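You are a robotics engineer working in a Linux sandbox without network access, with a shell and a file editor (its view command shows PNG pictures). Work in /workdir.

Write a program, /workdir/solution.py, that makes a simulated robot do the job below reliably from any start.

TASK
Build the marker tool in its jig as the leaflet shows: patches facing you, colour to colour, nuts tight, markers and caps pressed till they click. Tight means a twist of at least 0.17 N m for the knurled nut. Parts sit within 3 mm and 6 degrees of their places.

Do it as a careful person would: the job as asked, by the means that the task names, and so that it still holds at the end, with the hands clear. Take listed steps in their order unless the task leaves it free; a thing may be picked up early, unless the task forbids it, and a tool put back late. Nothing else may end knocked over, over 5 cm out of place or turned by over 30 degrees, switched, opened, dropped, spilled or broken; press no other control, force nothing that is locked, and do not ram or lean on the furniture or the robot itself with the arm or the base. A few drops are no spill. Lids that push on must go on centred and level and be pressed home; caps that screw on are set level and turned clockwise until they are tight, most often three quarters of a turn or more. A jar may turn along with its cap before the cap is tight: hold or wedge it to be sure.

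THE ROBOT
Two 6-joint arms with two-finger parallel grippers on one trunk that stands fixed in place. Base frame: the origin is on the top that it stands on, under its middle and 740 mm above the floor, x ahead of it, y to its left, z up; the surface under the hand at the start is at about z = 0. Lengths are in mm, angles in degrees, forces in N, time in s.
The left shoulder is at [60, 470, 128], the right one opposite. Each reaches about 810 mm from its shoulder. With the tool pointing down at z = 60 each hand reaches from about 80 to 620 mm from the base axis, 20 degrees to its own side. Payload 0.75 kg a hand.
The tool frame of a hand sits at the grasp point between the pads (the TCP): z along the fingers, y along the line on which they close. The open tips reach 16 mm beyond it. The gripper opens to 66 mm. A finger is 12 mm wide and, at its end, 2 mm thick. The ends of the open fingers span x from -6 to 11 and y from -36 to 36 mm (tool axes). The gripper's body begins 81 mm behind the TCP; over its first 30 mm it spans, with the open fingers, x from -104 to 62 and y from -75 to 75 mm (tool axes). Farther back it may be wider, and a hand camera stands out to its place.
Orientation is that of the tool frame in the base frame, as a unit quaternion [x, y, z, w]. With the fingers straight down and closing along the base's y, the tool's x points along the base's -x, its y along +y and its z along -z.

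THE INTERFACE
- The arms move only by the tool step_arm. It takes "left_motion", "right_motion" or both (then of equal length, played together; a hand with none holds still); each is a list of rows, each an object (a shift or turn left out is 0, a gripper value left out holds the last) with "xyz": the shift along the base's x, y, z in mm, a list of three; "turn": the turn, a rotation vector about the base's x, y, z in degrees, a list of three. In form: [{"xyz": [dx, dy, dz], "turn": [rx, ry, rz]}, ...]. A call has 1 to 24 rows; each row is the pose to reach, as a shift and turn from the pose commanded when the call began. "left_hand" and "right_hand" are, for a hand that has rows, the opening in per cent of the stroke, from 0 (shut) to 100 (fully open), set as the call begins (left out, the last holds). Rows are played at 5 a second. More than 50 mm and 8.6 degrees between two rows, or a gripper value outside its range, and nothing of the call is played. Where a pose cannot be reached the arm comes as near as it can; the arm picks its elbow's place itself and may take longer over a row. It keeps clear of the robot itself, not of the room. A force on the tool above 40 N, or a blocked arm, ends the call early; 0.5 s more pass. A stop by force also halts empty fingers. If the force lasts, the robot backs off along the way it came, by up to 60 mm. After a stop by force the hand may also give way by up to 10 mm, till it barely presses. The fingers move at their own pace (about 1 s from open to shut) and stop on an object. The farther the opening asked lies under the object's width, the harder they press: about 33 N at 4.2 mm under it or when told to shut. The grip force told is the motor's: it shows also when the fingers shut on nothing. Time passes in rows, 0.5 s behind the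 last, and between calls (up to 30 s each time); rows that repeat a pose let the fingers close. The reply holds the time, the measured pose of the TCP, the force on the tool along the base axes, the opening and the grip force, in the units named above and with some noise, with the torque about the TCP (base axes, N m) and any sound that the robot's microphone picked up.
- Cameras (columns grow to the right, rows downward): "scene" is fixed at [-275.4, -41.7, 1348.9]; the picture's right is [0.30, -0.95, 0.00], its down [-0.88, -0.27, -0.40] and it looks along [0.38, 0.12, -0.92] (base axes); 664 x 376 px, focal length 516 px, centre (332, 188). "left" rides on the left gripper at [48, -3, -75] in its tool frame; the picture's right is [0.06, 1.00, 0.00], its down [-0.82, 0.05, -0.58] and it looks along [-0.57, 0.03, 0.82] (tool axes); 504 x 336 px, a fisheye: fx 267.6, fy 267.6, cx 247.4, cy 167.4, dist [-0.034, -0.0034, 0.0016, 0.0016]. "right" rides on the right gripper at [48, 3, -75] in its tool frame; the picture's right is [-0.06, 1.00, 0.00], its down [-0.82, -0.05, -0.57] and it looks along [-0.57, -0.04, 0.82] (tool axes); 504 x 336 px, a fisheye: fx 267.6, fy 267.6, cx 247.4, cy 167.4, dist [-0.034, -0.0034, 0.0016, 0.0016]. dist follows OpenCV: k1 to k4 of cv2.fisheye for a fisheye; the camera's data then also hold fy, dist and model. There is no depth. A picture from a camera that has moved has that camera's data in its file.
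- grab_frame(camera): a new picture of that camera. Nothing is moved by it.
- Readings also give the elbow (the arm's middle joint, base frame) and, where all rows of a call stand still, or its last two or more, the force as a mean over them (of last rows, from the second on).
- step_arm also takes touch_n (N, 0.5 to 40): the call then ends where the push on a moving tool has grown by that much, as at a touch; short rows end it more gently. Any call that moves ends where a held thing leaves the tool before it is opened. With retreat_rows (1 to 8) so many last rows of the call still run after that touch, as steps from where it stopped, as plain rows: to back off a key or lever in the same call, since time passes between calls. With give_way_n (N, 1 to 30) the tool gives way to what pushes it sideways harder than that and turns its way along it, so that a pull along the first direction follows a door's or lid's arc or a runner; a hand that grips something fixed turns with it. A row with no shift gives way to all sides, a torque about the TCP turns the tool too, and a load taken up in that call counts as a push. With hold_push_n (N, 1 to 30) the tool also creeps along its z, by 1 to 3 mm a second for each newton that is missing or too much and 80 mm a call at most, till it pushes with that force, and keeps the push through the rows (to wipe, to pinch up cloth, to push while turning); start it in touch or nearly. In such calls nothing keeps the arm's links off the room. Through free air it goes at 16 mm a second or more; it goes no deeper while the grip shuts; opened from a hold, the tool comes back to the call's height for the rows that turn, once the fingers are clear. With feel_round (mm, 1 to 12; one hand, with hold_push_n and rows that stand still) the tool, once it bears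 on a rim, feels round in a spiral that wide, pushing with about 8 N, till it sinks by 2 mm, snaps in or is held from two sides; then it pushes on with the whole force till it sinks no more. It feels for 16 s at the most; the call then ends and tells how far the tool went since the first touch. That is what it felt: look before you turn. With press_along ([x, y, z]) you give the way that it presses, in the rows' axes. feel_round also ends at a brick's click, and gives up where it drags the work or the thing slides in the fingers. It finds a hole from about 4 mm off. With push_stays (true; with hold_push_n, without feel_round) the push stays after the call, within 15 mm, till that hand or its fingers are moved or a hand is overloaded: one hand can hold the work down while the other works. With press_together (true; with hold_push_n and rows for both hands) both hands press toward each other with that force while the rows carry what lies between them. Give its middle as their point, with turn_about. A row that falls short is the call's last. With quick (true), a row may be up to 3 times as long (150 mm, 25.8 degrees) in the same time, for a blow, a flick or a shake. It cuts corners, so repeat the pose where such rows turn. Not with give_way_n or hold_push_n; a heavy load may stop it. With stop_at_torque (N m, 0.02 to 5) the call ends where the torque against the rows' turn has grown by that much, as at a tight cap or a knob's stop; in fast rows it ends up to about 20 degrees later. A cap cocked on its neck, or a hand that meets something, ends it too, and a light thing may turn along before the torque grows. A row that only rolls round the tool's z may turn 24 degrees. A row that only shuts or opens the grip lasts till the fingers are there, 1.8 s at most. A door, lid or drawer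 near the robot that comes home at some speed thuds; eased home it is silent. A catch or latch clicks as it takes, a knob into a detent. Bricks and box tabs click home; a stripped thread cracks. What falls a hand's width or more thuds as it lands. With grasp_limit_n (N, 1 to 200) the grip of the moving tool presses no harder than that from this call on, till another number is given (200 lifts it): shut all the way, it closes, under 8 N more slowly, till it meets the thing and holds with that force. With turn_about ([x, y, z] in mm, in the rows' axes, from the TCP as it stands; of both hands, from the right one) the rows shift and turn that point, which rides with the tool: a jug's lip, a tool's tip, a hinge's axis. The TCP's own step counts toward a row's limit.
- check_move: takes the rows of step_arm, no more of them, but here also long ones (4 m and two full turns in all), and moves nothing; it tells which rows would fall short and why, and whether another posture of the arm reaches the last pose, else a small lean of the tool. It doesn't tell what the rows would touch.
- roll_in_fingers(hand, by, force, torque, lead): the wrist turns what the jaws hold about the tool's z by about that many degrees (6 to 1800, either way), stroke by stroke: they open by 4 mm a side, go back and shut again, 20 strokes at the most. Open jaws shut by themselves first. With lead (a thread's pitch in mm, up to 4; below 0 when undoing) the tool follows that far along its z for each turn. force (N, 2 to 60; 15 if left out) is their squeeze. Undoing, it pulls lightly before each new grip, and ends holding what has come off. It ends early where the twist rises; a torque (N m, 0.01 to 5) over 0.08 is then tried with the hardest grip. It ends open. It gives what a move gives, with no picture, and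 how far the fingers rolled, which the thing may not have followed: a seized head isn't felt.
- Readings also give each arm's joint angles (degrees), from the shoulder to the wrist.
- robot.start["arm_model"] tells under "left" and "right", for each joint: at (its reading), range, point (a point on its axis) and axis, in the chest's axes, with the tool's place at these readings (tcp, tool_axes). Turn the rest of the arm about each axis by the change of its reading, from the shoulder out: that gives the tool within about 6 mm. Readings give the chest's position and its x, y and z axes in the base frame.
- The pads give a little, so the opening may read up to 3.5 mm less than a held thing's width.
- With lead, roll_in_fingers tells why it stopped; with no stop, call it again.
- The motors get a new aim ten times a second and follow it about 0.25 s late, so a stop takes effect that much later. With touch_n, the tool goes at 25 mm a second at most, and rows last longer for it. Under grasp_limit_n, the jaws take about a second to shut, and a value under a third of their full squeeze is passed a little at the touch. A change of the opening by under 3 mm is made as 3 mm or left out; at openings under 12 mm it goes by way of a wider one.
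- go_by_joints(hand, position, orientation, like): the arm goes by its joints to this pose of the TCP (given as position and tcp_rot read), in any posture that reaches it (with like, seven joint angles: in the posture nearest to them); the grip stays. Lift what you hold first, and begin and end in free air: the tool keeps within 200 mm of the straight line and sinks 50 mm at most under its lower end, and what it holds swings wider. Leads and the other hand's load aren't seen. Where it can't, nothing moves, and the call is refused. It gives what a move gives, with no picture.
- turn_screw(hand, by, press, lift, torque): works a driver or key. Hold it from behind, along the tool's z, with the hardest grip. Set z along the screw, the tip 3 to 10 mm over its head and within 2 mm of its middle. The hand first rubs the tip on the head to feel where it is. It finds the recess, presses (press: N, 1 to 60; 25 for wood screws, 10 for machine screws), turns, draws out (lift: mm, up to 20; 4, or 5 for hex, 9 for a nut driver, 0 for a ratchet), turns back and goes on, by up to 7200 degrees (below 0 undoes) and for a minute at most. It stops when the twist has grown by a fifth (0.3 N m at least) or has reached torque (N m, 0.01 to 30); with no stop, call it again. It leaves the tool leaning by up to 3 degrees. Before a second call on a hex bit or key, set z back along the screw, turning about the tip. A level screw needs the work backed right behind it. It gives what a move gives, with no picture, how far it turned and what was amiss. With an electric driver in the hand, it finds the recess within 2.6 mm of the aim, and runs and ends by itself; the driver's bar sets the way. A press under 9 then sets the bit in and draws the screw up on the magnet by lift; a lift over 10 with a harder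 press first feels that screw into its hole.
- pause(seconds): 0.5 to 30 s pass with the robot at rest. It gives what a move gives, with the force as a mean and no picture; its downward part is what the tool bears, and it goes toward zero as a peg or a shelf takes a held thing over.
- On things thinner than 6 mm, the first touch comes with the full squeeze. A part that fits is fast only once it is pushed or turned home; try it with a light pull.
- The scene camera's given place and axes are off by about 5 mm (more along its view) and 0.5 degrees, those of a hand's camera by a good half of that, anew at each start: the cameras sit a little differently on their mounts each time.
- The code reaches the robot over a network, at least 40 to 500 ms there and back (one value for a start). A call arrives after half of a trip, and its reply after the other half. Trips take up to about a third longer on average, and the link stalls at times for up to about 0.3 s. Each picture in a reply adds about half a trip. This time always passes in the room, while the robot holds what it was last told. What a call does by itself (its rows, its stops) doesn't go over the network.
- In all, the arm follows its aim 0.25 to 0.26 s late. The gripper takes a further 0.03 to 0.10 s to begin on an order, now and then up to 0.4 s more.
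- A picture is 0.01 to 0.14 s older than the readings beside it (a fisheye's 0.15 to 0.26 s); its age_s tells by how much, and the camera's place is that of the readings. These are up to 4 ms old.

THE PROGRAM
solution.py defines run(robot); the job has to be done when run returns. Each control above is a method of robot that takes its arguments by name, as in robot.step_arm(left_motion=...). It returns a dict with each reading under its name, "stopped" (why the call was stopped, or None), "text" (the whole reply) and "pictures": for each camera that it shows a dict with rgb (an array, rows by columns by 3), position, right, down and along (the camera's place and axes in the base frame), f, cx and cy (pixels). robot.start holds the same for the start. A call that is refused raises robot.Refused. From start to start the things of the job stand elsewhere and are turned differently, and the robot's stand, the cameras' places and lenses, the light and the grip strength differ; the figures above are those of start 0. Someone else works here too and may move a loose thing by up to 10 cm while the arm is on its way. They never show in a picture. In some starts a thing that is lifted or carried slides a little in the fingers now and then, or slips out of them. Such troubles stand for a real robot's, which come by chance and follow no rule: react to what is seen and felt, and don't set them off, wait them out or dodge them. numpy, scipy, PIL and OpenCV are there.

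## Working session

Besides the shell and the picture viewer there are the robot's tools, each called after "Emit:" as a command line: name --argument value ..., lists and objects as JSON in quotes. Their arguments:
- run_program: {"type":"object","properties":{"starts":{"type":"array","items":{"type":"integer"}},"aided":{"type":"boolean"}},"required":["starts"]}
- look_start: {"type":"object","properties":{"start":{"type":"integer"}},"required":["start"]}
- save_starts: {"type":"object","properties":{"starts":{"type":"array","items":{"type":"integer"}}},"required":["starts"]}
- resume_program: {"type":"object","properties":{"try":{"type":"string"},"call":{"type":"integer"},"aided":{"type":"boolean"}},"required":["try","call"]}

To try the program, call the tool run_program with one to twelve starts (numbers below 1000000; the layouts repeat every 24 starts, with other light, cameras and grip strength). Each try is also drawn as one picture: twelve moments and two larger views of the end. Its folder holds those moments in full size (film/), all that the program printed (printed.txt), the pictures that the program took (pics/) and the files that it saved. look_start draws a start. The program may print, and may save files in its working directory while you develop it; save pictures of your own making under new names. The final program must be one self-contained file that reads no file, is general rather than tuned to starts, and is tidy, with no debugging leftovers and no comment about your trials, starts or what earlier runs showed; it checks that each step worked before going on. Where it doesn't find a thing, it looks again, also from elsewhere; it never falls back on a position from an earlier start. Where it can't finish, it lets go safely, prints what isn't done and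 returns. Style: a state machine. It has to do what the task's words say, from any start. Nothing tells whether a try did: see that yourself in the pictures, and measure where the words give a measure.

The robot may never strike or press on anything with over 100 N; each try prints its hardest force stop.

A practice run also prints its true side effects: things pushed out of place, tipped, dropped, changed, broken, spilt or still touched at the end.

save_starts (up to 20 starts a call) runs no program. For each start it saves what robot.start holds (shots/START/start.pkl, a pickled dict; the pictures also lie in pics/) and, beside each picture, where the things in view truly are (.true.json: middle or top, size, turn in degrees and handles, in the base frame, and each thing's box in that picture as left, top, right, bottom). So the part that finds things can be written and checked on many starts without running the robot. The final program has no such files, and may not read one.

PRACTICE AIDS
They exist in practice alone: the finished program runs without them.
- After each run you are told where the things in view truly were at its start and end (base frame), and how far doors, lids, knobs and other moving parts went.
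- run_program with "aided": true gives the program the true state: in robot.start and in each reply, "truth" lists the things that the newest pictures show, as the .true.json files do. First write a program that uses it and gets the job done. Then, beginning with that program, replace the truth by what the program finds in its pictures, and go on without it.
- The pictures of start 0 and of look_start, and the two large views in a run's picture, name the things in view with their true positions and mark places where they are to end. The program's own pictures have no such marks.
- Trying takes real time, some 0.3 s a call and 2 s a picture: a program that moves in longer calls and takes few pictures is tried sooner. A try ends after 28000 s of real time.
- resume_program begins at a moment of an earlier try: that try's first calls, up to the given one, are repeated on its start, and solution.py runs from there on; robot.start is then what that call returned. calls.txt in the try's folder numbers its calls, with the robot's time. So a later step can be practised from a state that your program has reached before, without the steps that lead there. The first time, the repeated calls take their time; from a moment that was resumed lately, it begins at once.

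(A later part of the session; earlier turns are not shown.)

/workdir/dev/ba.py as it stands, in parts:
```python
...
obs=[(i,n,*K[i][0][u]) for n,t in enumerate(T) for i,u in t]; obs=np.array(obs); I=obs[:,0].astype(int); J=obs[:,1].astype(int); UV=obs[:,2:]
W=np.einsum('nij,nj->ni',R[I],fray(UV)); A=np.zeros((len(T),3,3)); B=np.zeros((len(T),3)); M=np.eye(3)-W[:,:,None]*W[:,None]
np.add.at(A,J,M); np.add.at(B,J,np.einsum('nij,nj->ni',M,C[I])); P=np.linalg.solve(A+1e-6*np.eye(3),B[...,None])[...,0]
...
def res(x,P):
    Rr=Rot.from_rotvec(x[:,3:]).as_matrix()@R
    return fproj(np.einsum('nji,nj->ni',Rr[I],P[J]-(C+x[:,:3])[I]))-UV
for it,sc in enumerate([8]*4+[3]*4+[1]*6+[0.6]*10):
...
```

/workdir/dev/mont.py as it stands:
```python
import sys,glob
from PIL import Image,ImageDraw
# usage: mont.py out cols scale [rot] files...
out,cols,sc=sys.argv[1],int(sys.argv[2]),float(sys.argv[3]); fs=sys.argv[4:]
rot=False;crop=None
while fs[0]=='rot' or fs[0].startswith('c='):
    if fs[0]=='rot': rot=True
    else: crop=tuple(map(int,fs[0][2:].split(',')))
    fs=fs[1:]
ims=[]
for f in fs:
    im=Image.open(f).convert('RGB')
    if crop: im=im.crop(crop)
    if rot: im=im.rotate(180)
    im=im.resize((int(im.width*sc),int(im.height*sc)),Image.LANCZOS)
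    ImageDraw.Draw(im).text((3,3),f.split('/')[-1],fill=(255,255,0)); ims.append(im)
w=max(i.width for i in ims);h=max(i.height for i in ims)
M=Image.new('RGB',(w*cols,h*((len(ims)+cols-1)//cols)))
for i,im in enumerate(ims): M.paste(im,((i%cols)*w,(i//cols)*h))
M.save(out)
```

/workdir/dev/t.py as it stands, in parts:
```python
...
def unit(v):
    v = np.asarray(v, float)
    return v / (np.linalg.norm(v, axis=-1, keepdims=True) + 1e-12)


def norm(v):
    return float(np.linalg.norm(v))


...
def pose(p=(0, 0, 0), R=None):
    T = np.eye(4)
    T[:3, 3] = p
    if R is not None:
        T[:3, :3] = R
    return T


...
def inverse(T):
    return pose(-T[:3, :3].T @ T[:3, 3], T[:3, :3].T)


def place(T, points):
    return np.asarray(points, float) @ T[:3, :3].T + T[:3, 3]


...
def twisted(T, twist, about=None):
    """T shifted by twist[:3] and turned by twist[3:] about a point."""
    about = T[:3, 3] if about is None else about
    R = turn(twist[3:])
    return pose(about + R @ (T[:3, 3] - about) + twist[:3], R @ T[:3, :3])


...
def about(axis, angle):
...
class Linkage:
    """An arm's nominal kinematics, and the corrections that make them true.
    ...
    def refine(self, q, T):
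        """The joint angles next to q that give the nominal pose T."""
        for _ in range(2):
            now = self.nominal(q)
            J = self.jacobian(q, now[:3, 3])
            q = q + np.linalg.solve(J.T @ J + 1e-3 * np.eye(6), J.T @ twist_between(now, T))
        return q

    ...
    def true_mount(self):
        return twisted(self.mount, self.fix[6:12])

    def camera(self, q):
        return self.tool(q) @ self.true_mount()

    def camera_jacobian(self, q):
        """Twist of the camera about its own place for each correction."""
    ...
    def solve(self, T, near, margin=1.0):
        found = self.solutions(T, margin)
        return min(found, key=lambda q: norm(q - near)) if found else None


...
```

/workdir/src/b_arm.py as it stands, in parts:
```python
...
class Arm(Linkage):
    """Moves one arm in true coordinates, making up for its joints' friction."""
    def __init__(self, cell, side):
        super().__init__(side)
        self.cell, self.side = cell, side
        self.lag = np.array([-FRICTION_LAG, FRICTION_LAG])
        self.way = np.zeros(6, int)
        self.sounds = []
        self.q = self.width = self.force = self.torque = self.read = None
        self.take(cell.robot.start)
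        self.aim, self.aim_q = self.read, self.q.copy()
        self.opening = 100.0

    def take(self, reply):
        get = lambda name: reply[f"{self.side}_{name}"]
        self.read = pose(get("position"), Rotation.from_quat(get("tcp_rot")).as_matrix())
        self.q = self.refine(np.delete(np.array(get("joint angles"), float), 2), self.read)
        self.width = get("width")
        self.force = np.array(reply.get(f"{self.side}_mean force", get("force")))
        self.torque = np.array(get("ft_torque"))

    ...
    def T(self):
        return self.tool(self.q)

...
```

Emit:
run_program --starts '[19,21,4,9,12]' --aided true

```text
start 19: the program ran to its end; ended at 252 s after 166 calls; force stops 0; side effects: none; picture: runs/009_start19/film.png
truly, at the start (base frame, mm): tool housing middle [368.0, 206.0, 49.0], turned -38.0 degrees; retaining plate middle [312.0, 497.0, 21.0], turned -88.0 degrees; coil spring middle [193.0, 495.0, 10.0], turned 87.0 degrees; orange plunger middle [157.0, 275.0, 25.0], turned 104.0 degrees; coil spring middle [417.0, 457.0, 15.0], turned 174.0 degrees; purple plunger middle [372.0, 315.0, 25.0], turned -138.0 degrees; coil spring middle [492.0, 497.0, 15.0], turned -133.0 degrees; teal plunger middle [182.0, 417.0, 25.0], turned 27.0 degrees; orange marker middle [418.0, -76.0, 69.0], turned 74.0 degrees; orange marker cap middle [372.0, 76.0, 8.0], turned -20.0 degrees; purple marker middle [404.0, -126.0, 69.0], turned 74.0 degrees; purple marker cap middle [107.0, 155.0, 8.0], turned -159.0 degrees; teal marker middle [433.0, -26.0, 69.0], turned 74.0 degrees; teal marker cap middle [165.0, 100.0, 8.0], turned -32.0 degrees; knurled nut middle [229.0, -99.0, 8.0], turned 116.0 degrees; knurled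 nut middle [247.0, -46.0, 8.0], turned -99.0 degrees
truly, at the end (base frame, mm): tool housing middle [368.0, 206.0, 49.0], turned -38.0 degrees; retaining plate middle [312.0, 497.0, 21.0], turned -88.0 degrees; coil spring middle [193.0, 495.0, 10.0], turned 87.0 degrees; orange plunger middle [157.0, 275.0, 25.0], turned 104.0 degrees; purple plunger middle [372.0, 315.0, 25.0], turned -138.0 degrees; teal plunger middle [182.0, 417.0, 25.0], turned 27.0 degrees; orange marker middle [418.0, -76.0, 69.0], turned 74.0 degrees; orange marker cap middle [372.0, 76.0, 8.0], turned -20.0 degrees; purple marker middle [404.0, -126.0, 69.0], turned 74.0 degrees; purple marker cap middle [107.0, 155.0, 8.0], turned -159.0 degrees; teal marker middle [433.0, -26.0, 69.0], turned 74.0 degrees; teal marker cap middle [165.0, 100.0, 8.0], turned -32.0 degrees; knurled nut middle [229.0, -99.0, 8.0], turned 116.0 degrees; knurled nut middle [247.0, -46.0, 8.0], turned -99.0 degrees; contour slice middle [325.0, -206.0, 39.0], turned -88.0 degrees; thumb nut middle [235.0, -235.0, 8.0], turned 90.0 degrees
((193, 495, 10), 140, -140, 0) the left arm was stopped: out of reach
real 117 s cpu 3 s

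start 21: the program ran to its end; ended at 36 s after 22 calls; force stops 1, the hardest at 40 N; side effects: none; picture: runs/009_start21/film.png
truly, at the start (base frame, mm): tool housing middle [306.0, 169.0, 49.0], turned 122.0 degrees; retaining plate middle [296.0, 405.0, 21.0], turned -90.0 degrees; coil spring middle [154.0, 188.0, 10.0], turned 86.0 degrees; orange plunger middle [356.0, 486.0, 25.0], turned 37.0 degrees; coil spring middle [63.0, 188.0, 15.0], turned -150.0 degrees; purple plunger middle [365.0, 425.0, 25.0], turned -79.0 degrees; coil spring middle [360.0, 315.0, 15.0], turned 29.0 degrees; teal plunger middle [77.0, 281.0, 25.0], turned 57.0 degrees; orange marker middle [319.0, -90.0, 69.0], turned 55.0 degrees; orange marker cap middle [362.0, 37.0, 8.0], turned -123.0 degrees; purple marker middle [289.0, -132.0, 69.0], turned 55.0 degrees; purple marker cap middle [98.0, 190.0, 8.0], turned 141.0 degrees; teal marker middle [349.0, -48.0, 69.0], turned 55.0 degrees; teal marker cap middle [264.0, -194.0, 8.0], turned 22.0 degrees; knurled nut middle [113.0, 87.0, 8.0], turned 63.0 degrees; knurled nut middle [76.0, -57.0, 8.0], turned -175.0 degrees
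truly, at the end (base frame, mm): tool housing middle [306.0, 169.0, 49.0], turned 122.0 degrees; retaining plate middle [296.0, 405.0, 21.0], turned -90.0 degrees; coil spring middle [154.0, 188.0, 10.0], turned 86.0 degrees; orange plunger middle [356.0, 486.0, 25.0], turned 37.0 degrees; coil spring middle [63.0, 188.0, 15.0], turned -150.0 degrees; purple plunger middle [365.0, 425.0, 25.0], turned -79.0 degrees; coil spring middle [360.0, 315.0, 15.0], turned 29.0 degrees; teal plunger middle [77.0, 281.0, 25.0], turned 57.0 degrees; orange marker middle [319.0, -90.0, 69.0], turned 55.0 degrees; orange marker cap middle [362.0, 37.0, 8.0], turned -123.0 degrees; purple marker middle [289.0, -132.0, 69.0], turned 55.0 degrees; purple marker cap middle [98.0, 190.0, 8.0], turned 141.0 degrees; teal marker middle [349.0, -48.0, 69.0], turned 55.0 degrees; teal marker cap middle [264.0, -194.0, 8.0], turned 22.0 degrees; knurled nut middle [113.0, 87.0, 8.0], turned 63.0 degrees; knurled nut middle [76.0, -57.0, 8.0], turned -175.0 degrees
Traceback (most recent call last):
  File "solution.py", line 413, in run
    try: _run0(R)
         ~~~~~^^^
  File "solution.py", line 375, in run
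    for s in SURVEY[h]: go(a,*s); c.call('grab_frame',camera=h)
                        ~~^^^^^^
  File "solution.py", line 371, in go
    q=a.solve(pose(p,tool_turn(look,lean,to)),a.q); a.follow([q],rest=2,**k)
                                                    ~~~~~~~~^^^^^^^^^^^^^^^^
  File "solution.py", line 302, in follow
    raise Trouble(f"the {self.side} arm was stopped: {reply['stopped']}")
<run_path>.Trouble: the left arm was stopped: stopped in row 12 (left hand): the force on the tool passed its limit at 40 N (the readings are from after the stop); the commanded pose is now the measured one

real 21 s cpu 1 s

start 4: the program ran to its end; ended at 38 s after 22 calls; force stops 1, the hardest at 40 N; side effects: none; picture: runs/009_start4/film.png
truly, at the start (base frame, mm): tool housing middle [109.0, 228.0, 49.0], turned 86.0 degrees; retaining plate middle [305.0, 416.0, 21.0], turned -101.0 degrees; coil spring middle [396.0, 266.0, 15.0], turned 88.0 degrees; orange plunger middle [178.0, 40.0, 25.0], turned 145.0 degrees; coil spring middle [258.0, 173.0, 25.0], turned -133.0 degrees; purple plunger middle [347.0, 94.0, 25.0], turned 100.0 degrees; coil spring middle [40.0, 265.0, 15.0], turned 154.0 degrees; teal plunger middle [398.0, 179.0, 25.0], turned -136.0 degrees; orange marker middle [253.0, -139.0, 69.0], turned 85.0 degrees; orange marker cap middle [369.0, -83.0, 8.0], turned 59.0 degrees; purple marker middle [249.0, -191.0, 69.0], turned 85.0 degrees; purple marker cap middle [301.0, -153.0, 8.0], turned -28.0 degrees; teal marker middle [258.0, -88.0, 69.0], turned 85.0 degrees; teal marker cap middle [506.0, -104.0, 8.0], turned -175.0 degrees; knurled nut middle [293.0, 257.0, 8.0], turned 59.0 degrees; knurled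 nut middle [108.0, 17.0, 8.0], turned 75.0 degrees
truly, at the end (base frame, mm): tool housing middle [109.0, 228.0, 49.0], turned 86.0 degrees; retaining plate middle [305.0, 416.0, 21.0], turned -101.0 degrees; coil spring middle [396.0, 266.0, 15.0], turned 88.0 degrees; orange plunger middle [178.0, 40.0, 25.0], turned 145.0 degrees; coil spring middle [258.0, 173.0, 25.0], turned -133.0 degrees; purple plunger middle [347.0, 94.0, 25.0], turned 100.0 degrees; coil spring middle [40.0, 265.0, 15.0], turned 154.0 degrees; teal plunger middle [398.0, 179.0, 25.0], turned -136.0 degrees; orange marker middle [253.0, -139.0, 69.0], turned 85.0 degrees; orange marker cap middle [369.0, -83.0, 8.0], turned 59.0 degrees; purple marker middle [249.0, -191.0, 69.0], turned 85.0 degrees; purple marker cap middle [301.0, -153.0, 8.0], turned -28.0 degrees; teal marker middle [258.0, -88.0, 69.0], turned 85.0 degrees; teal marker cap middle [506.0, -104.0, 8.0], turned -175.0 degrees; knurled nut middle [293.0, 257.0, 8.0], turned 59.0 degrees; knurled nut middle [108.0, 17.0, 8.0], turned 75.0 degrees
Traceback (most recent call last):
  File "solution.py", line 413, in run
    try: _run0(R)
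         ~~~~~^^^
  File "solution.py", line 375, in run
    for s in SURVEY[h]: go(a,*s); c.call('grab_frame',camera=h)
                        ~~^^^^^^
  File "solution.py", line 371, in go
    q=a.solve(pose(p,tool_turn(look,lean,to)),a.q); a.follow([q],rest=2,**k)
                                                    ~~~~~~~~^^^^^^^^^^^^^^^^
  File "solution.py", line 302, in follow
    raise Trouble(f"the {self.side} arm was stopped: {reply['stopped']}")
<run_path>.Trouble: the left arm was stopped: stopped in row 13 (left hand): the force on the tool passed its limit at 40 N (the readings are from after the stop); the commanded pose is now the measured one

real 20 s cpu 1 s

start 9: the program ran to its end; ended at 36 s after 22 calls; force stops 1, the hardest at 40 N; side effects: none; picture: runs/009_start9/film.png
truly, at the start (base frame, mm): tool housing middle [297.0, 197.0, 50.0], turned -170.0 degrees; retaining plate middle [362.0, 357.0, 21.0], turned -85.0 degrees; coil spring middle [471.0, 394.0, 15.0], turned -152.0 degrees; orange plunger middle [373.0, 111.0, 25.0], turned -126.0 degrees; coil spring middle [210.0, 297.0, 10.0], turned 175.0 degrees; purple plunger middle [532.0, 439.0, 25.0], turned 92.0 degrees; coil spring middle [199.0, 16.0, 15.0], turned -132.0 degrees; teal plunger middle [264.0, 535.0, 25.0], turned 165.0 degrees; orange marker middle [364.0, -85.0, 69.0], turned 98.0 degrees; orange marker cap middle [122.0, -114.0, 8.0], turned -155.0 degrees; purple marker middle [371.0, -137.0, 69.0], turned 98.0 degrees; purple marker cap middle [483.0, -212.0, 8.0], turned 40.0 degrees; teal marker middle [357.0, -34.0, 69.0], turned 98.0 degrees; teal marker cap middle [331.0, 51.0, 8.0], turned -81.0 degrees; knurled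 nut middle [283.0, 119.0, 8.0], turned 53.0 degrees; knurled nut middle [89.0, 56.0, 8.0], turned 158.0 degrees
truly, at the end (base frame, mm): tool housing middle [297.0, 197.0, 50.0], turned -170.0 degrees; retaining plate middle [362.0, 357.0, 21.0], turned -85.0 degrees; coil spring middle [471.0, 394.0, 15.0], turned -152.0 degrees; orange plunger middle [373.0, 111.0, 25.0], turned -126.0 degrees; coil spring middle [210.0, 297.0, 10.0], turned 175.0 degrees; purple plunger middle [532.0, 439.0, 25.0], turned 92.0 degrees; coil spring middle [199.0, 16.0, 15.0], turned -132.0 degrees; teal plunger middle [264.0, 535.0, 25.0], turned 165.0 degrees; orange marker middle [364.0, -85.0, 69.0], turned 98.0 degrees; orange marker cap middle [122.0, -114.0, 8.0], turned -155.0 degrees; purple marker middle [371.0, -137.0, 69.0], turned 98.0 degrees; purple marker cap middle [483.0, -212.0, 8.0], turned 40.0 degrees; teal marker middle [357.0, -34.0, 69.0], turned 98.0 degrees; teal marker cap middle [331.0, 51.0, 8.0], turned -81.0 degrees; knurled nut middle [283.0, 119.0, 8.0], turned 53.0 degrees; knurled nut middle [89.0, 56.0, 8.0], turned 158.0 degrees
Traceback (most recent call last):
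  File "solution.py", line 413, in run
    try: _run0(R)
         ~~~~~^^^
  File "solution.py", line 375, in run
    for s in SURVEY[h]: go(a,*s); c.call('grab_frame',camera=h)
                        ~~^^^^^^
  File "solution.py", line 371, in go
    q=a.solve(pose(p,tool_turn(look,lean,to)),a.q); a.follow([q],rest=2,**k)
                                                    ~~~~~~~~^^^^^^^^^^^^^^^^
  File "solution.py", line 302, in follow
    raise Trouble(f"the {self.side} arm was stopped: {reply['stopped']}")
<run_path>.Trouble: the left arm was stopped: stopped in row 12 (left hand): the force on the tool passed its limit at 40 N (the readings are from after the stop); the commanded pose is now the measured one

real 21 s cpu 1 s

start 12: the program ran to its end; ended at 30 s after 22 calls; force stops 0; side effects: none; picture: runs/009_start12/film.png
truly, at the start (base frame, mm): tool housing middle [334.0, 108.0, 49.0], turned -87.0 degrees; retaining plate middle [251.0, 372.0, 21.0], turned -95.0 degrees; coil spring middle [181.0, 501.0, 15.0], turned -14.0 degrees; orange plunger middle [416.0, 8.0, 25.0], turned -58.0 degrees; coil spring middle [228.0, 206.0, 25.0], turned -110.0 degrees; purple plunger middle [374.0, 276.0, 25.0], turned 12.0 degrees; coil spring middle [314.0, 228.0, 15.0], turned -117.0 degrees; teal plunger middle [388.0, 552.0, 25.0], turned -152.0 degrees; orange marker middle [324.0, -116.0, 69.0], turned 93.0 degrees; orange marker cap middle [298.0, -175.0, 16.0], turned -88.0 degrees; purple marker middle [326.0, -168.0, 69.0], turned 93.0 degrees; purple marker cap middle [417.0, 80.0, 8.0], turned 29.0 degrees; teal marker middle [321.0, -64.0, 69.0], turned 93.0 degrees; teal marker cap middle [117.0, -127.0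, 8.0], turned 169.0 degrees; knurled nut middle [430.0, -106.0, 8.0], turned 143.0 degrees; knurled nut middle [489.0, -152.0, 8.0], turned -85.0 degrees
truly, at the end (base frame, mm): tool housing middle [334.0, 108.0, 49.0], turned -87.0 degrees; retaining plate middle [251.0, 372.0, 21.0], turned -95.0 degrees; coil spring middle [181.0, 501.0, 15.0], turned -14.0 degrees; orange plunger middle [416.0, 8.0, 25.0], turned -58.0 degrees; coil spring middle [228.0, 206.0, 25.0], turned -110.0 degrees; purple plunger middle [374.0, 276.0, 25.0], turned 12.0 degrees; coil spring middle [314.0, 228.0, 15.0], turned -117.0 degrees; teal plunger middle [388.0, 552.0, 25.0], turned -152.0 degrees; orange marker middle [324.0, -116.0, 69.0], turned 93.0 degrees; orange marker cap middle [298.0, -175.0, 16.0], turned -88.0 degrees; purple marker middle [326.0, -168.0, 69.0], turned 93.0 degrees; purple marker cap middle [417.0, 80.0, 8.0], turned 29.0 degrees; teal marker middle [321.0, -64.0, 69.0], turned 93.0 degrees; teal marker cap middle [117.0, -127.0, 8.0], turned 169.0 degrees; knurled nut middle [430.0, -106.0, 8.0], turned 143.0 degrees; knurled nut middle [489.0, -152.0, 8.0], turned -85.0 degrees
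Traceback (most recent call last):
  File "solution.py", line 413, in run
    try: _run0(R)
         ~~~~~^^^
  File "solution.py", line 375, in run
    for s in SURVEY[h]: go(a,*s); c.call('grab_frame',camera=h)
                        ~~^^^^^^
  File "solution.py", line 371, in go
    q=a.solve(pose(p,tool_turn(look,lean,to)),a.q); a.follow([q],rest=2,**k)
                                                    ~~~~~~~~^^^^^^^^^^^^^^^^
  File "solution.py", line 302, in follow
    raise Trouble(f"the {self.side} arm was stopped: {reply['stopped']}")
<run_path>.Trouble: the left arm was stopped: stopped in row 13 (left hand): the arm was blocked (upper arm on something outside); the commanded pose is now the measured one

real 19 s cpu 1 s
```

```bash
cd /workdir; python3 dev/mont.py v/a.png 6 1 c=120,0,380,220 rot $(ls runs/009_start19/pics/*.png | grep -v 000_ | tail -n +21 | head -24)
```

```text
(no output)
```

View /workdir/v/a.png

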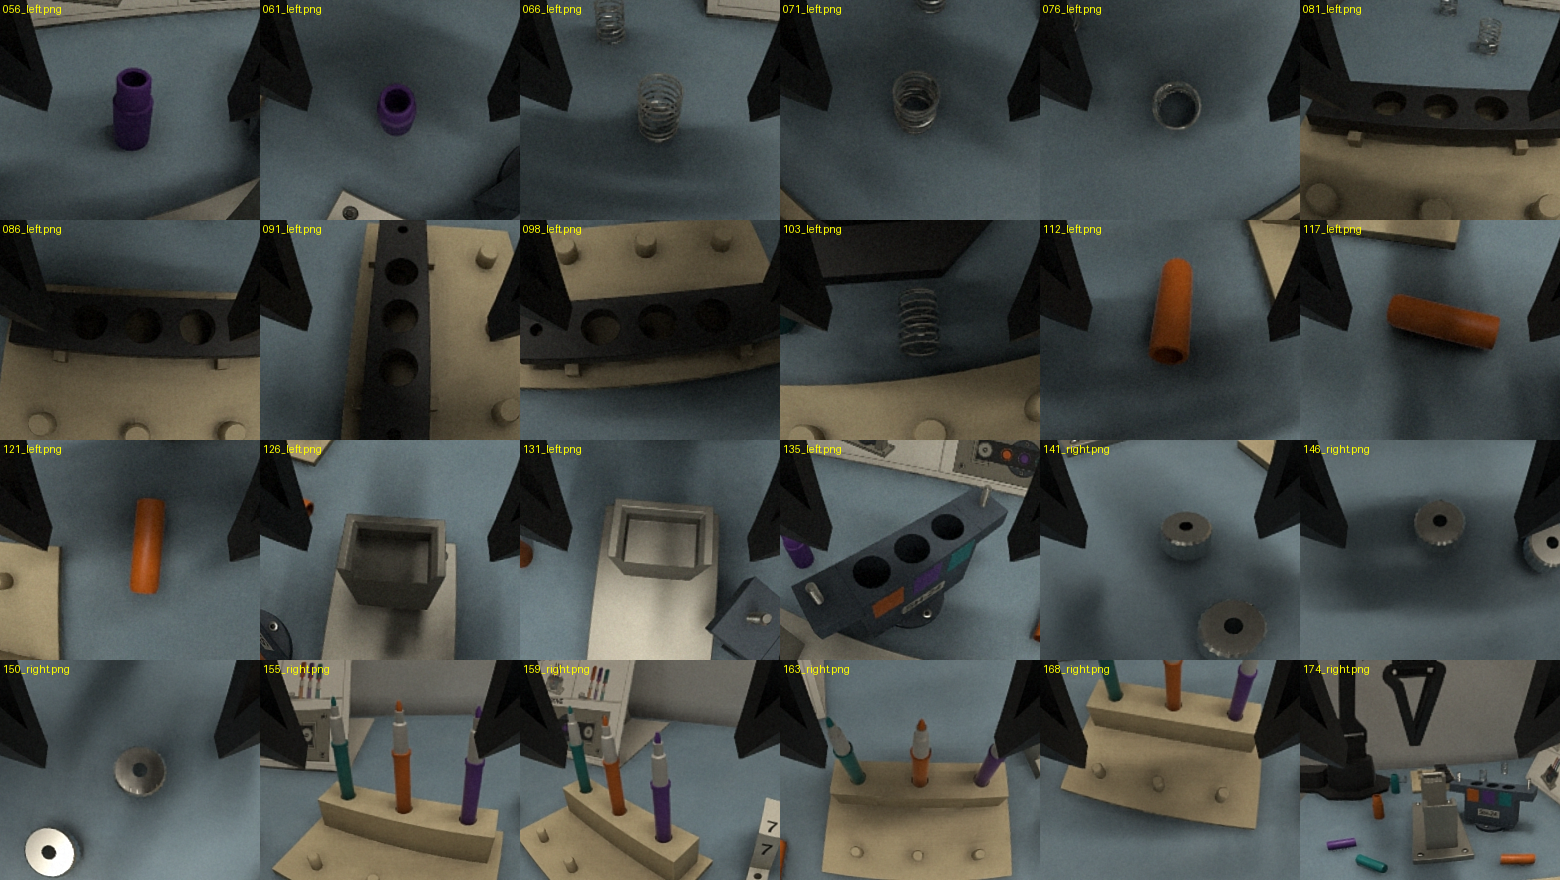

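```bash
cd /workdir; python3 - <<'EOF'
import sys,pickle; sys.path.insert(0,'dev')
from t import *
np.set_printoptions(suppress=True,precision=0,linewidth=150)
k=Linkage('left')
for f in['009_start21','009_start4','009_start9','009_start12','008_start21','008_start4']:
    L=pickle.load(open(f'runs/{f}/log.pkl','rb'))['log']; r=L[-1][2]; q=np.delete(r['left_joint angles'],2)
    R2=about(2,-q[0])@about(1,q[1])
    print(f,len(L),len(L[-1][1]['left_motion']),q,r['left_position'],r['left_force'],'corner',k.shoulder+R2@[0,0,300],r['left_elbow'])
EOF
python3 dev/mont.py v/a.png 3 1 $(ls runs/009_start19/pics/*_right.png | tail -5) runs/009_start4/film/11*
```

```text
009_start21 22 14 [ 35. -27. 126. -10.  62.  32.] [307.2, 335.8, 188.5] [4.1, 0.7, -5.0] corner [-52. 547. 395.] [-8.2, 517.1, 421.9]
009_start4 22 14 [ 34. -27. 126. -10.  60.  25.] [313.0, 336.8, 190.0] [-0.4, 1.4, -4.1] corner [-54. 546. 395.] [-10.0, 517.1, 421.9]
009_start9 22 14 [ 36. -26. 125.  -9.  64.  37.] [303.0, 329.9, 189.4] [-1.3, 3.4, -4.7] corner [-46. 546. 398.] [-2.9, 515.0, 423.8]
009_start12 22 14 [ 33. -29. 126. -10.  61.  27.] [309.8, 343.2, 199.5] [-1.9, 9.3, -4.2] corner [-62. 549. 390.] [-18.8, 520.9, 418.8]
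008_start21 13 12 [ 62. -22. 111.   1.  76. -23.] [195.5, 210.7, 238.1] [-0.8, 3.2, -5.8] corner [  8. 568. 406.] [33.9, 519.0, 428.9]
008_start4 13 12 [ 62. -22. 111.   1.  78. -22.] [195.5, 214.1, 241.6] [-1.9, 3.7, -5.6] corner [  6. 569. 406.] [33.0, 521.0, 428.0]
```

View /workdir/v/a.png

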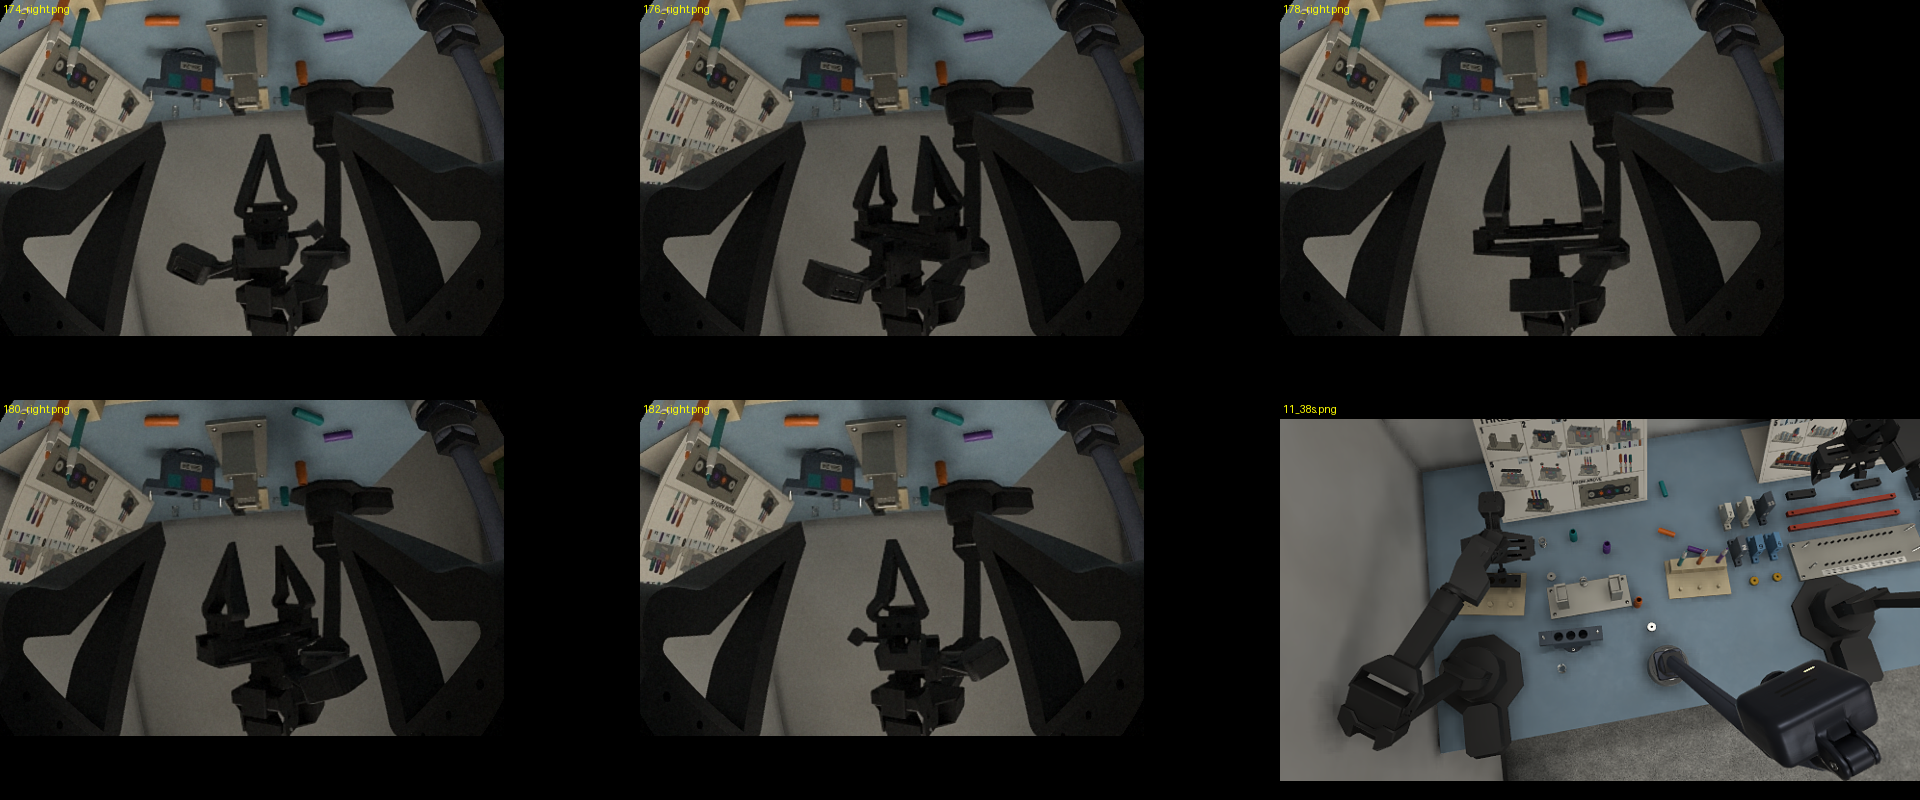

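```bash
cd /workdir
cat > src/c_view.py <<'EOF'


# ------------------------------------------------------------------ pictures

class View:
    """A picture of a hand's fisheye camera, with the camera's true pose."""

    def __init__(self, arm, picture):
        self.arm, self.width, self.rgb = arm, arm.width, picture["rgb"]
        self.f, self.centre = picture["f"], np.array([picture["cx"], picture["cy"]])
        self.dist = np.asarray(picture["dist"], float)
        u, _, vt = np.linalg.svd(np.c_[picture["right"], picture["down"], picture["along"]])
        self.told = pose(picture["position"], u @ vt) @ inverse(arm.mount)
        self.near = arm.q.copy()
        arm.reading_bias.append(place(inverse(arm.read), self.told[:3, 3]))
        self.q = self.T = self.tool = None
        self.cache = {}
        self.locate()

    def locate(self):
        self.q = self.arm.refine(self.near, self.told @ pose(-np.median(self.arm.reading_bias, axis=0)))
        self.set_pose(self.arm.camera(self.q))

    def set_pose(self, T):
        self.T, self.tool = T, T @ inverse(self.arm.true_mount())

    @property
    def eye(self):
        return self.T[:3, 3]

    def stretch(self, theta):
        t2, k = theta * theta, self.dist
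        return 1 + t2 * (k[0] + t2 * (k[1] + t2 * (k[2] + t2 * k[3])))

    def pixels(self, local):
        """Where points given in the camera's axes show."""
        r = np.hypot(local[..., 0], local[..., 1]) + 1e-9
        theta = np.minimum(np.arctan2(r, local[..., 2]), 1.6)
        return self.centre + local[..., :2] * (self.f * theta * self.stretch(theta) / r)[..., None]

    def project(self, points):
        return self.pixels((np.asarray(points, float) - self.eye) @ self.T[:3, :3])

    def local_rays(self, uv):
        xy = (np.asarray(uv, float) - self.centre) / self.f
        r = np.hypot(xy[..., 0], xy[..., 1]) + 1e-12
        theta = r
        for _ in range(5):
            theta = r / self.stretch(theta)
        return np.concatenate([xy * (np.sin(theta) / r)[..., None], np.cos(theta)[..., None]], -1)

    def rays(self, uv):
        return self.local_rays(uv) @ self.T[:3, :3].T

    def on_level(self, uv, z):
        rays = self.rays(uv)
        return self.eye + rays * ((z - self.eye[2]) / np.minimum(rays[..., 2], -1e-3))[..., None]

    def lens_mask(self):
        v, u = np.indices(self.rgb.shape[:2])
        return np.hypot(u - self.centre[0], v - self.centre[1]) < 1.03 * self.f


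def sample(image, uv, interpolation=cv2.INTER_LINEAR):
    """An image's values at any array of pixel places; zero outside it."""
    flat = np.asarray(uv, np.float32).reshape(-1, 2)
    count = len(flat)
    flat = np.concatenate([flat, np.zeros((1024 - count % 1024, 2), np.float32)]).reshape(-1, 1024, 2)
    values = cv2.remap(image, flat, None, interpolation)
    return values.reshape((-1,) + image.shape[2:])[:count].reshape(np.shape(uv)[:-1] + image.shape[2:])


# --------------------------------------------------------------- calibration

FIX_SPREAD = np.array([2.0, 2, 2, 3, 3, 3, 4, 4, 4, 0.3, 0.3, 0.3, 5, 5, 5])
VIEW_SPREAD = np.array([0.35, 0.35, 0.35, 0.08, 0.08, 0.08])


def find_features(views):
    """Each view's SIFT features, leaving out the fingers, which are dark in all views."""
    sift, found = cv2.SIFT_create(nfeatures=1100, contrastThreshold=0.01), []
    for view in views:
        same = np.array([v.rgb.max(2) for v in views if v.arm is view.arm])
        light = np.percentile(same, 80, axis=0)
        mask = cv2.erode((light > 0.5 * np.percentile(light, 80)).astype(np.uint8), np.ones((9, 9)))
        keys, marks = sift.detectAndCompute(cv2.cvtColor(view.rgb, cv2.COLOR_RGB2GRAY), mask)
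        found.append((np.array([k.pt for k in keys]) - 0.25, np.sqrt(marks / marks.sum(1, keepdims=True))))
    return found


def match_pair(a, b, features_a, features_b, slack):
    """Pairs of features that look alike and whose rays meet, within slack radians, over the bench."""
    rays_a, rays_b, base = a.rays(features_a[0]), b.rays(features_b[0]), b.eye - a.eye
    alike = features_a[1] @ features_b[1].T
    if slack < 0.02:
        alike = np.where(np.abs(unit(np.cross(base, rays_a)) @ rays_b.T) < 2 * slack, alike, 0.0)
    i, j = np.arange(len(alike)), alike.argmax(1)
    second, best = np.sqrt(np.maximum(2 - 2 * np.partition(alike, -2, axis=1)[:, -2:], 0)).T
    keep = (best < 0.8 * second) & (best < 0.45) & (alike.argmax(0)[j] == i)
    i, j = i[keep], j[keep]
    normal = np.cross(rays_a[i], rays_b[j])
    sine = np.linalg.norm(normal, axis=1) + 1e-9
    far_a, far_b = ((np.cross(base, r) * normal).sum(1) / sine ** 2 for r in (rays_b[j], rays_a[i]))
    height = a.eye[2] + far_a * rays_a[i, 2]
    keep = ((np.minimum(far_a, far_b) > 100) & (far_a < 900) & (np.abs(height - 120) < 160 + 600 * slack)
            & (np.abs(normal @ base) / sine < slack * np.maximum(far_a, far_b)))
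    return i[keep], j[keep]


def link_tracks(views, features, slack):
    """Rows of (view, track, u, v) for the features that several views share."""
    parent = {}

    def root(key):
        while parent.setdefault(key, key) != key:
            key = parent[key]
        return key

    for m, n in itertools.combinations(range(len(views)), 2):
        for i, j in zip(*match_pair(views[m], views[n], features[m], features[n], slack)):
            parent[root((m, i))] = root((n, j))
    tracks = {}
    for key in list(parent):
        tracks.setdefault(root(key), []).append(key)
    tracks = [t for t in tracks.values() if len(t) > 2 and len({m for m, _ in t}) == len(t)]
    return np.array([(m, k, *features[m][0][i]) for k, t in enumerate(tracks) for m, i in t])


def adjust_bundle(arms, views, seen, scales):
    """Fits the arms' corrections to the tracks. Returns the well seen points."""
    which, track, uv = seen[:, 0].astype(int), seen[:, 1].astype(int), seen[:, 2:]
    count, points_count, lens = len(views), track.max() + 1, views[0]
    size = 15 * len(arms) + 6 * count
    spread = np.r_[np.tile(FIX_SPREAD, len(arms)), np.tile(VIEW_SPREAD, count)]
    spread[[0, 12, 13, 14]] = 1e-3
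    own, points = np.zeros((count, 6)), None
    for scale in scales:
        poses = np.array([twisted(v.arm.camera(v.q), t) for v, t in zip(views, own)])
        R, eye = poses[which, :3, :3], poses[which, :3, 3]
        if points is None:
            rays = np.einsum("nij,nj->ni", R, lens.local_rays(uv))
            across = np.eye(3) - rays[:, :, None] * rays[:, None]
            A, b = np.zeros((points_count, 3, 3)) + 1e-6 * np.eye(3), np.zeros((points_count, 3))
            np.add.at(A, track, across)
            np.add.at(b, track, np.einsum("nij,nj->ni", across, eye))
            points = np.linalg.solve(A, b[..., None])[..., 0]
        reach = points[track] - eye
        local = np.einsum("nji,nj->ni", R, reach)
        error = lens.pixels(local) - uv
        by_point = np.stack([(lens.pixels(local + 1e-3 * R[:, k]) - uv - error) * 1e3 for k in range(3)], -1)
        by_view = np.concatenate([-by_point, np.radians(np.cross(by_point, reach[:, None]))], -1)
        weight = 4 / scale ** 2 / (1 + (error ** 2).sum(1) / scale ** 2) ** 2
        weigh = lambda A, B: weight[:, None, None] * (A.transpose(0, 2, 1) @ B)
        U, V = np.zeros((count, 6, 6)), np.zeros((points_count, 3, 3)) + 1e-5 * np.eye(3)
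        W = np.zeros((count, points_count, 6, 3))
        pull_view, pull_point = np.zeros((count, 6, 1)), np.zeros((points_count, 3, 1))
        np.add.at(U, which, weigh(by_view, by_view))
        np.add.at(V, track, weigh(by_point, by_point))
        np.add.at(pull_view, which, weigh(by_view, error[..., None]))
        np.add.at(pull_point, track, weigh(by_point, error[..., None]))
        W[which, track] = weigh(by_view, by_point)
        V = np.linalg.inv(V)
        Y = (W @ V).transpose(0, 2, 1, 3).reshape(6 * count, -1)
        W = W.transpose(0, 2, 1, 3).reshape(6 * count, -1)
        S, chain = -Y @ W.T, np.c_[np.zeros((6 * count, size - 6 * count)), np.eye(6 * count)]
        for n, view in enumerate(views):
            rows, first = slice(6 * n, 6 * n + 6), 15 * arms.index(view.arm)
            S[rows, rows] += U[n]
            chain[rows, first:first + 15] = view.arm.camera_jacobian(view.q)
        now = np.concatenate([arm.fix for arm in arms] + [own.ravel()])
        step = -np.linalg.solve(chain.T @ S @ chain + np.diag(spread ** -2.0),
                                chain.T @ (pull_view.ravel() - Y @ pull_point.ravel()) + now / spread ** 2)
        points -= (V @ (pull_point + (W.T @ (chain @ step)).reshape(-1, 3, 1)))[..., 0]
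        for n, arm in enumerate(arms):
            arm.fix += step[15 * n:15 * n + 15]
        own += step[15 * len(arms):].reshape(-1, 6)
    for view, twist in zip(views, own):
        view.set_pose(twisted(view.arm.camera(view.q), twist))
    good = np.hypot(*error.T) < 1.2
    print(len(seen), good.sum(), np.bincount(which[good], minlength=count), np.sqrt((own ** 2).mean(0)).round(2))  # DEV
    return points[np.bincount(track[good], minlength=points_count) > 2]


def calibrate(arms, views):
    """Finds both arms' corrections from views of the bench. Returns points of the scene."""
    for view in views:
        view.locate()
    features = find_features(views)
    adjust_bundle(arms, views, link_tracks(views, features, 0.1), [24] * 2 + [12] * 2 + [6] * 3 + [3] * 3 + [1.5] * 3)
    return adjust_bundle(arms, views, link_tracks(views, features, 0.008), [3] * 2 + [1.5] * 3 + [1.0] * 3)
EOF
sed -i 's/        self.sounds = \[\]/        self.reading_bias = []/' src/b_arm.py
cat > dev/off.py <<'EOF'
import sys,pickle,glob,time,types
import numpy as np
np.set_printoptions(suppress=True,precision=2,linewidth=170)
SRC=''.join(open(f).read() for f in sorted(glob.glob('/workdir/src/*.py')))
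open('/workdir/dev/prog.py','w').write(SRC); sys.path.insert(0,'/workdir/dev')
import prog; from prog import *
def load(name):
    D=pickle.load(open(f'/workdir/runs/{name}/log.pkl','rb'))
    cell=types.SimpleNamespace(robot=types.SimpleNamespace(start=D['start']))
    arms=[Arm(cell,h) for h in('left','right')]; views=[]
    for n,(c,k,r) in enumerate(D['log']):
        if 'left_position' in r:
            for a in arms: a.take(r)
        if c=='grab_frame' and k['camera']!='scene':
            v=View(arms[k['camera']=='right'],r['pictures'][k['camera']]); v.call=n+1; v.truth=r.get('truth'); views.append(v)
    return arms,views,D
def sheet(ims,cols,f='/workdir/v/a.png'):
    w=max(i.shape[1] for i in ims);h=max(i.shape[0] for i in ims); M=np.zeros((h*((len(ims)+cols-1)//cols),w*cols,3),np.uint8)
    for k,i in enumerate(ims): M[(k//cols)*h:(k//cols)*h+i.shape[0],(k%cols)*w:(k%cols)*w+i.shape[1]]=i if i.ndim==3 else i[...,None]
    cv2.imwrite(f,M[...,::-1])
def ortho(views,o,ex,ey,w,h,s=5,mincos=0.5,grid=10,gain=1.6):
    o,ex,ey=map(lambda a:np.array(a,float),(o,ex,ey)); n=np.cross(ex,ey)
    u,v=np.meshgrid((np.arange(int(w*s))+.5)/s-w/2,h/2-(np.arange(int(h*s))+.5)/s); P=o+u[...,None]*ex+v[...,None]*ey
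    L=[sample(V.rgb,V.project(P),cv2.INTER_CUBIC) for V in views if unit(V.eye-o)@n>mincos]
    A=(255*np.clip(np.median(L,0)*gain/255,0,1)**0.75).astype(np.uint8)
    for x in np.arange(-(w//2//grid)*grid,w/2,grid):
        for y in np.arange(-(h//2//grid)*grid,h/2,grid): cv2.circle(A,(int((x+w/2)*s),int((h/2-y)*s)),1+int(x==0 and y==0),(255,255,0) if x and y else (255,0,0),-1)
    return A
EOF
cd dev; cat > t1.py <<'EOF'
from off import *
for n,k in (('009_start19',20),('009_start19',45),('009_start21',10),('009_start4',10),('009_start9',10),('009_start12',10)):
    arms,views,D=load(n); t=time.time()
    if k==20: print(np.median(arms[0].reading_bias,0),np.std(arms[0].reading_bias,0))
    P=calibrate(arms,views[:k]); print(n,'%.1fs'%(time.time()-t),len(P),arms[0].fix[:12]); 
    if k>10: print('   ',arms[1].fix)
EOF
timeout 300 python3 t1.py
```

```text
[-0.68  0.29 -1.79] [0.74 0.46 0.23]
1870 1410 [ 23 131  31  29  27  59 114 119 125  21 141  51  22  50  65  72  74  69  89  98] [0.07 0.06 0.07 0.03 0.02 0.03]
2301 1844 [ 29 154  49  50  32  79 140 169 172  37 188  74  35  61  75  85 108  88 108 111] [0.09 0.1  0.11 0.03 0.03 0.04]
009_start19 9.0s 389 [ 0.    0.15 -0.35 -0.13 -0.86  2.1  -6.97  4.33  2.13  0.09 -0.01 -0.04]
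    [ 0.06  0.04 -0.19  0.19 -1.31  1.06 -0.88  1.2  -0.03  0.06  0.23  0.    2.35 -2.13  0.99]
3565 2497 [ 23 129  33  28  29  61 114 128 150  25 163  51  34  36  61  82  91  87  95  92  95  37  12   2   7  33  10   6   8   4   9   7  12  23  16 132  26   6   4 100 103  41
  50 122 120] [0.08 0.08 0.08 0.02 0.02 0.03]
4424 3475 [ 34 179  60  51  35  89 155 183 196  53 221  88  44  62  81 107 132 121 127 119 142  42  14   2   9  55  19  21  15   6  19  10  14  36  23 193  46  14   4 121 134  47
  66 151 135] [0.12 0.14 0.13 0.03 0.03 0.04]
009_start19 30.8s 665 [ 0.    0.04 -0.34 -0.12 -0.82  2.1  -6.9   3.82  1.77  0.05 -0.03 -0.04]
    [ 0.06 -0.02 -0.04  0.19 -1.31  1.02 -0.96  1.26  0.55  0.06  0.23  0.    2.31 -2.02  4.16]
951 852 [ 15 103  67  50  42  86 146 127 160  56] [0.05 0.04 0.1  0.01 0.02 0.02]
1307 1176 [ 22 150 111  58  45 120 180 183 230  77] [0.12 0.07 0.14 0.02 0.02 0.02]
009_start21 3.4s 275 [ 0.   -0.13 -0.24 -0.72 -0.18  0.91 -1.24  1.68 -1.07  0.14 -0.45 -0.02]
756 638 [ 12  94  71  37  24  76  92  84 103  45] [0.07 0.04 0.07 0.01 0.02 0.02]
1062 931 [ 17 134 114  55  44 102 124 127 159  55] [0.11 0.07 0.08 0.01 0.02 0.02]
009_start4 3.5s 218 [-0.    0.83 -0.39 -0.02  0.02  4.7   0.54  3.92 -0.84 -0.06 -0.28 -0.07]
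852 745 [  8  84  54  56  59  88 125  97 128  46] [0.07 0.05 0.08 0.02 0.02 0.02]
1087 1000 [ 11 124  85  74  75 104 159 125 177  66] [0.09 0.07 0.13 0.04 0.03 0.01]
009_start9 2.5s 241 [ 0.   -0.48  0.57 -0.7  -1.89  0.34  2.94  2.93 -4.49 -0.   -0.12 -0.02]
636 516 [11 87 53 25 25 52 70 77 94 22] [0.07 0.1  0.09 0.04 0.02 0.03]
790 702 [ 17 113  81  38  27  72  94 116 119  25] [0.09 0.08 0.1  0.06 0.02 0.04]
009_start12 2.7s 170 [ 0.    0.4  -0.26  2.    0.74  0.61 -0.07 -0.46 -2.18 -0.03  0.08 -0.  ]
```

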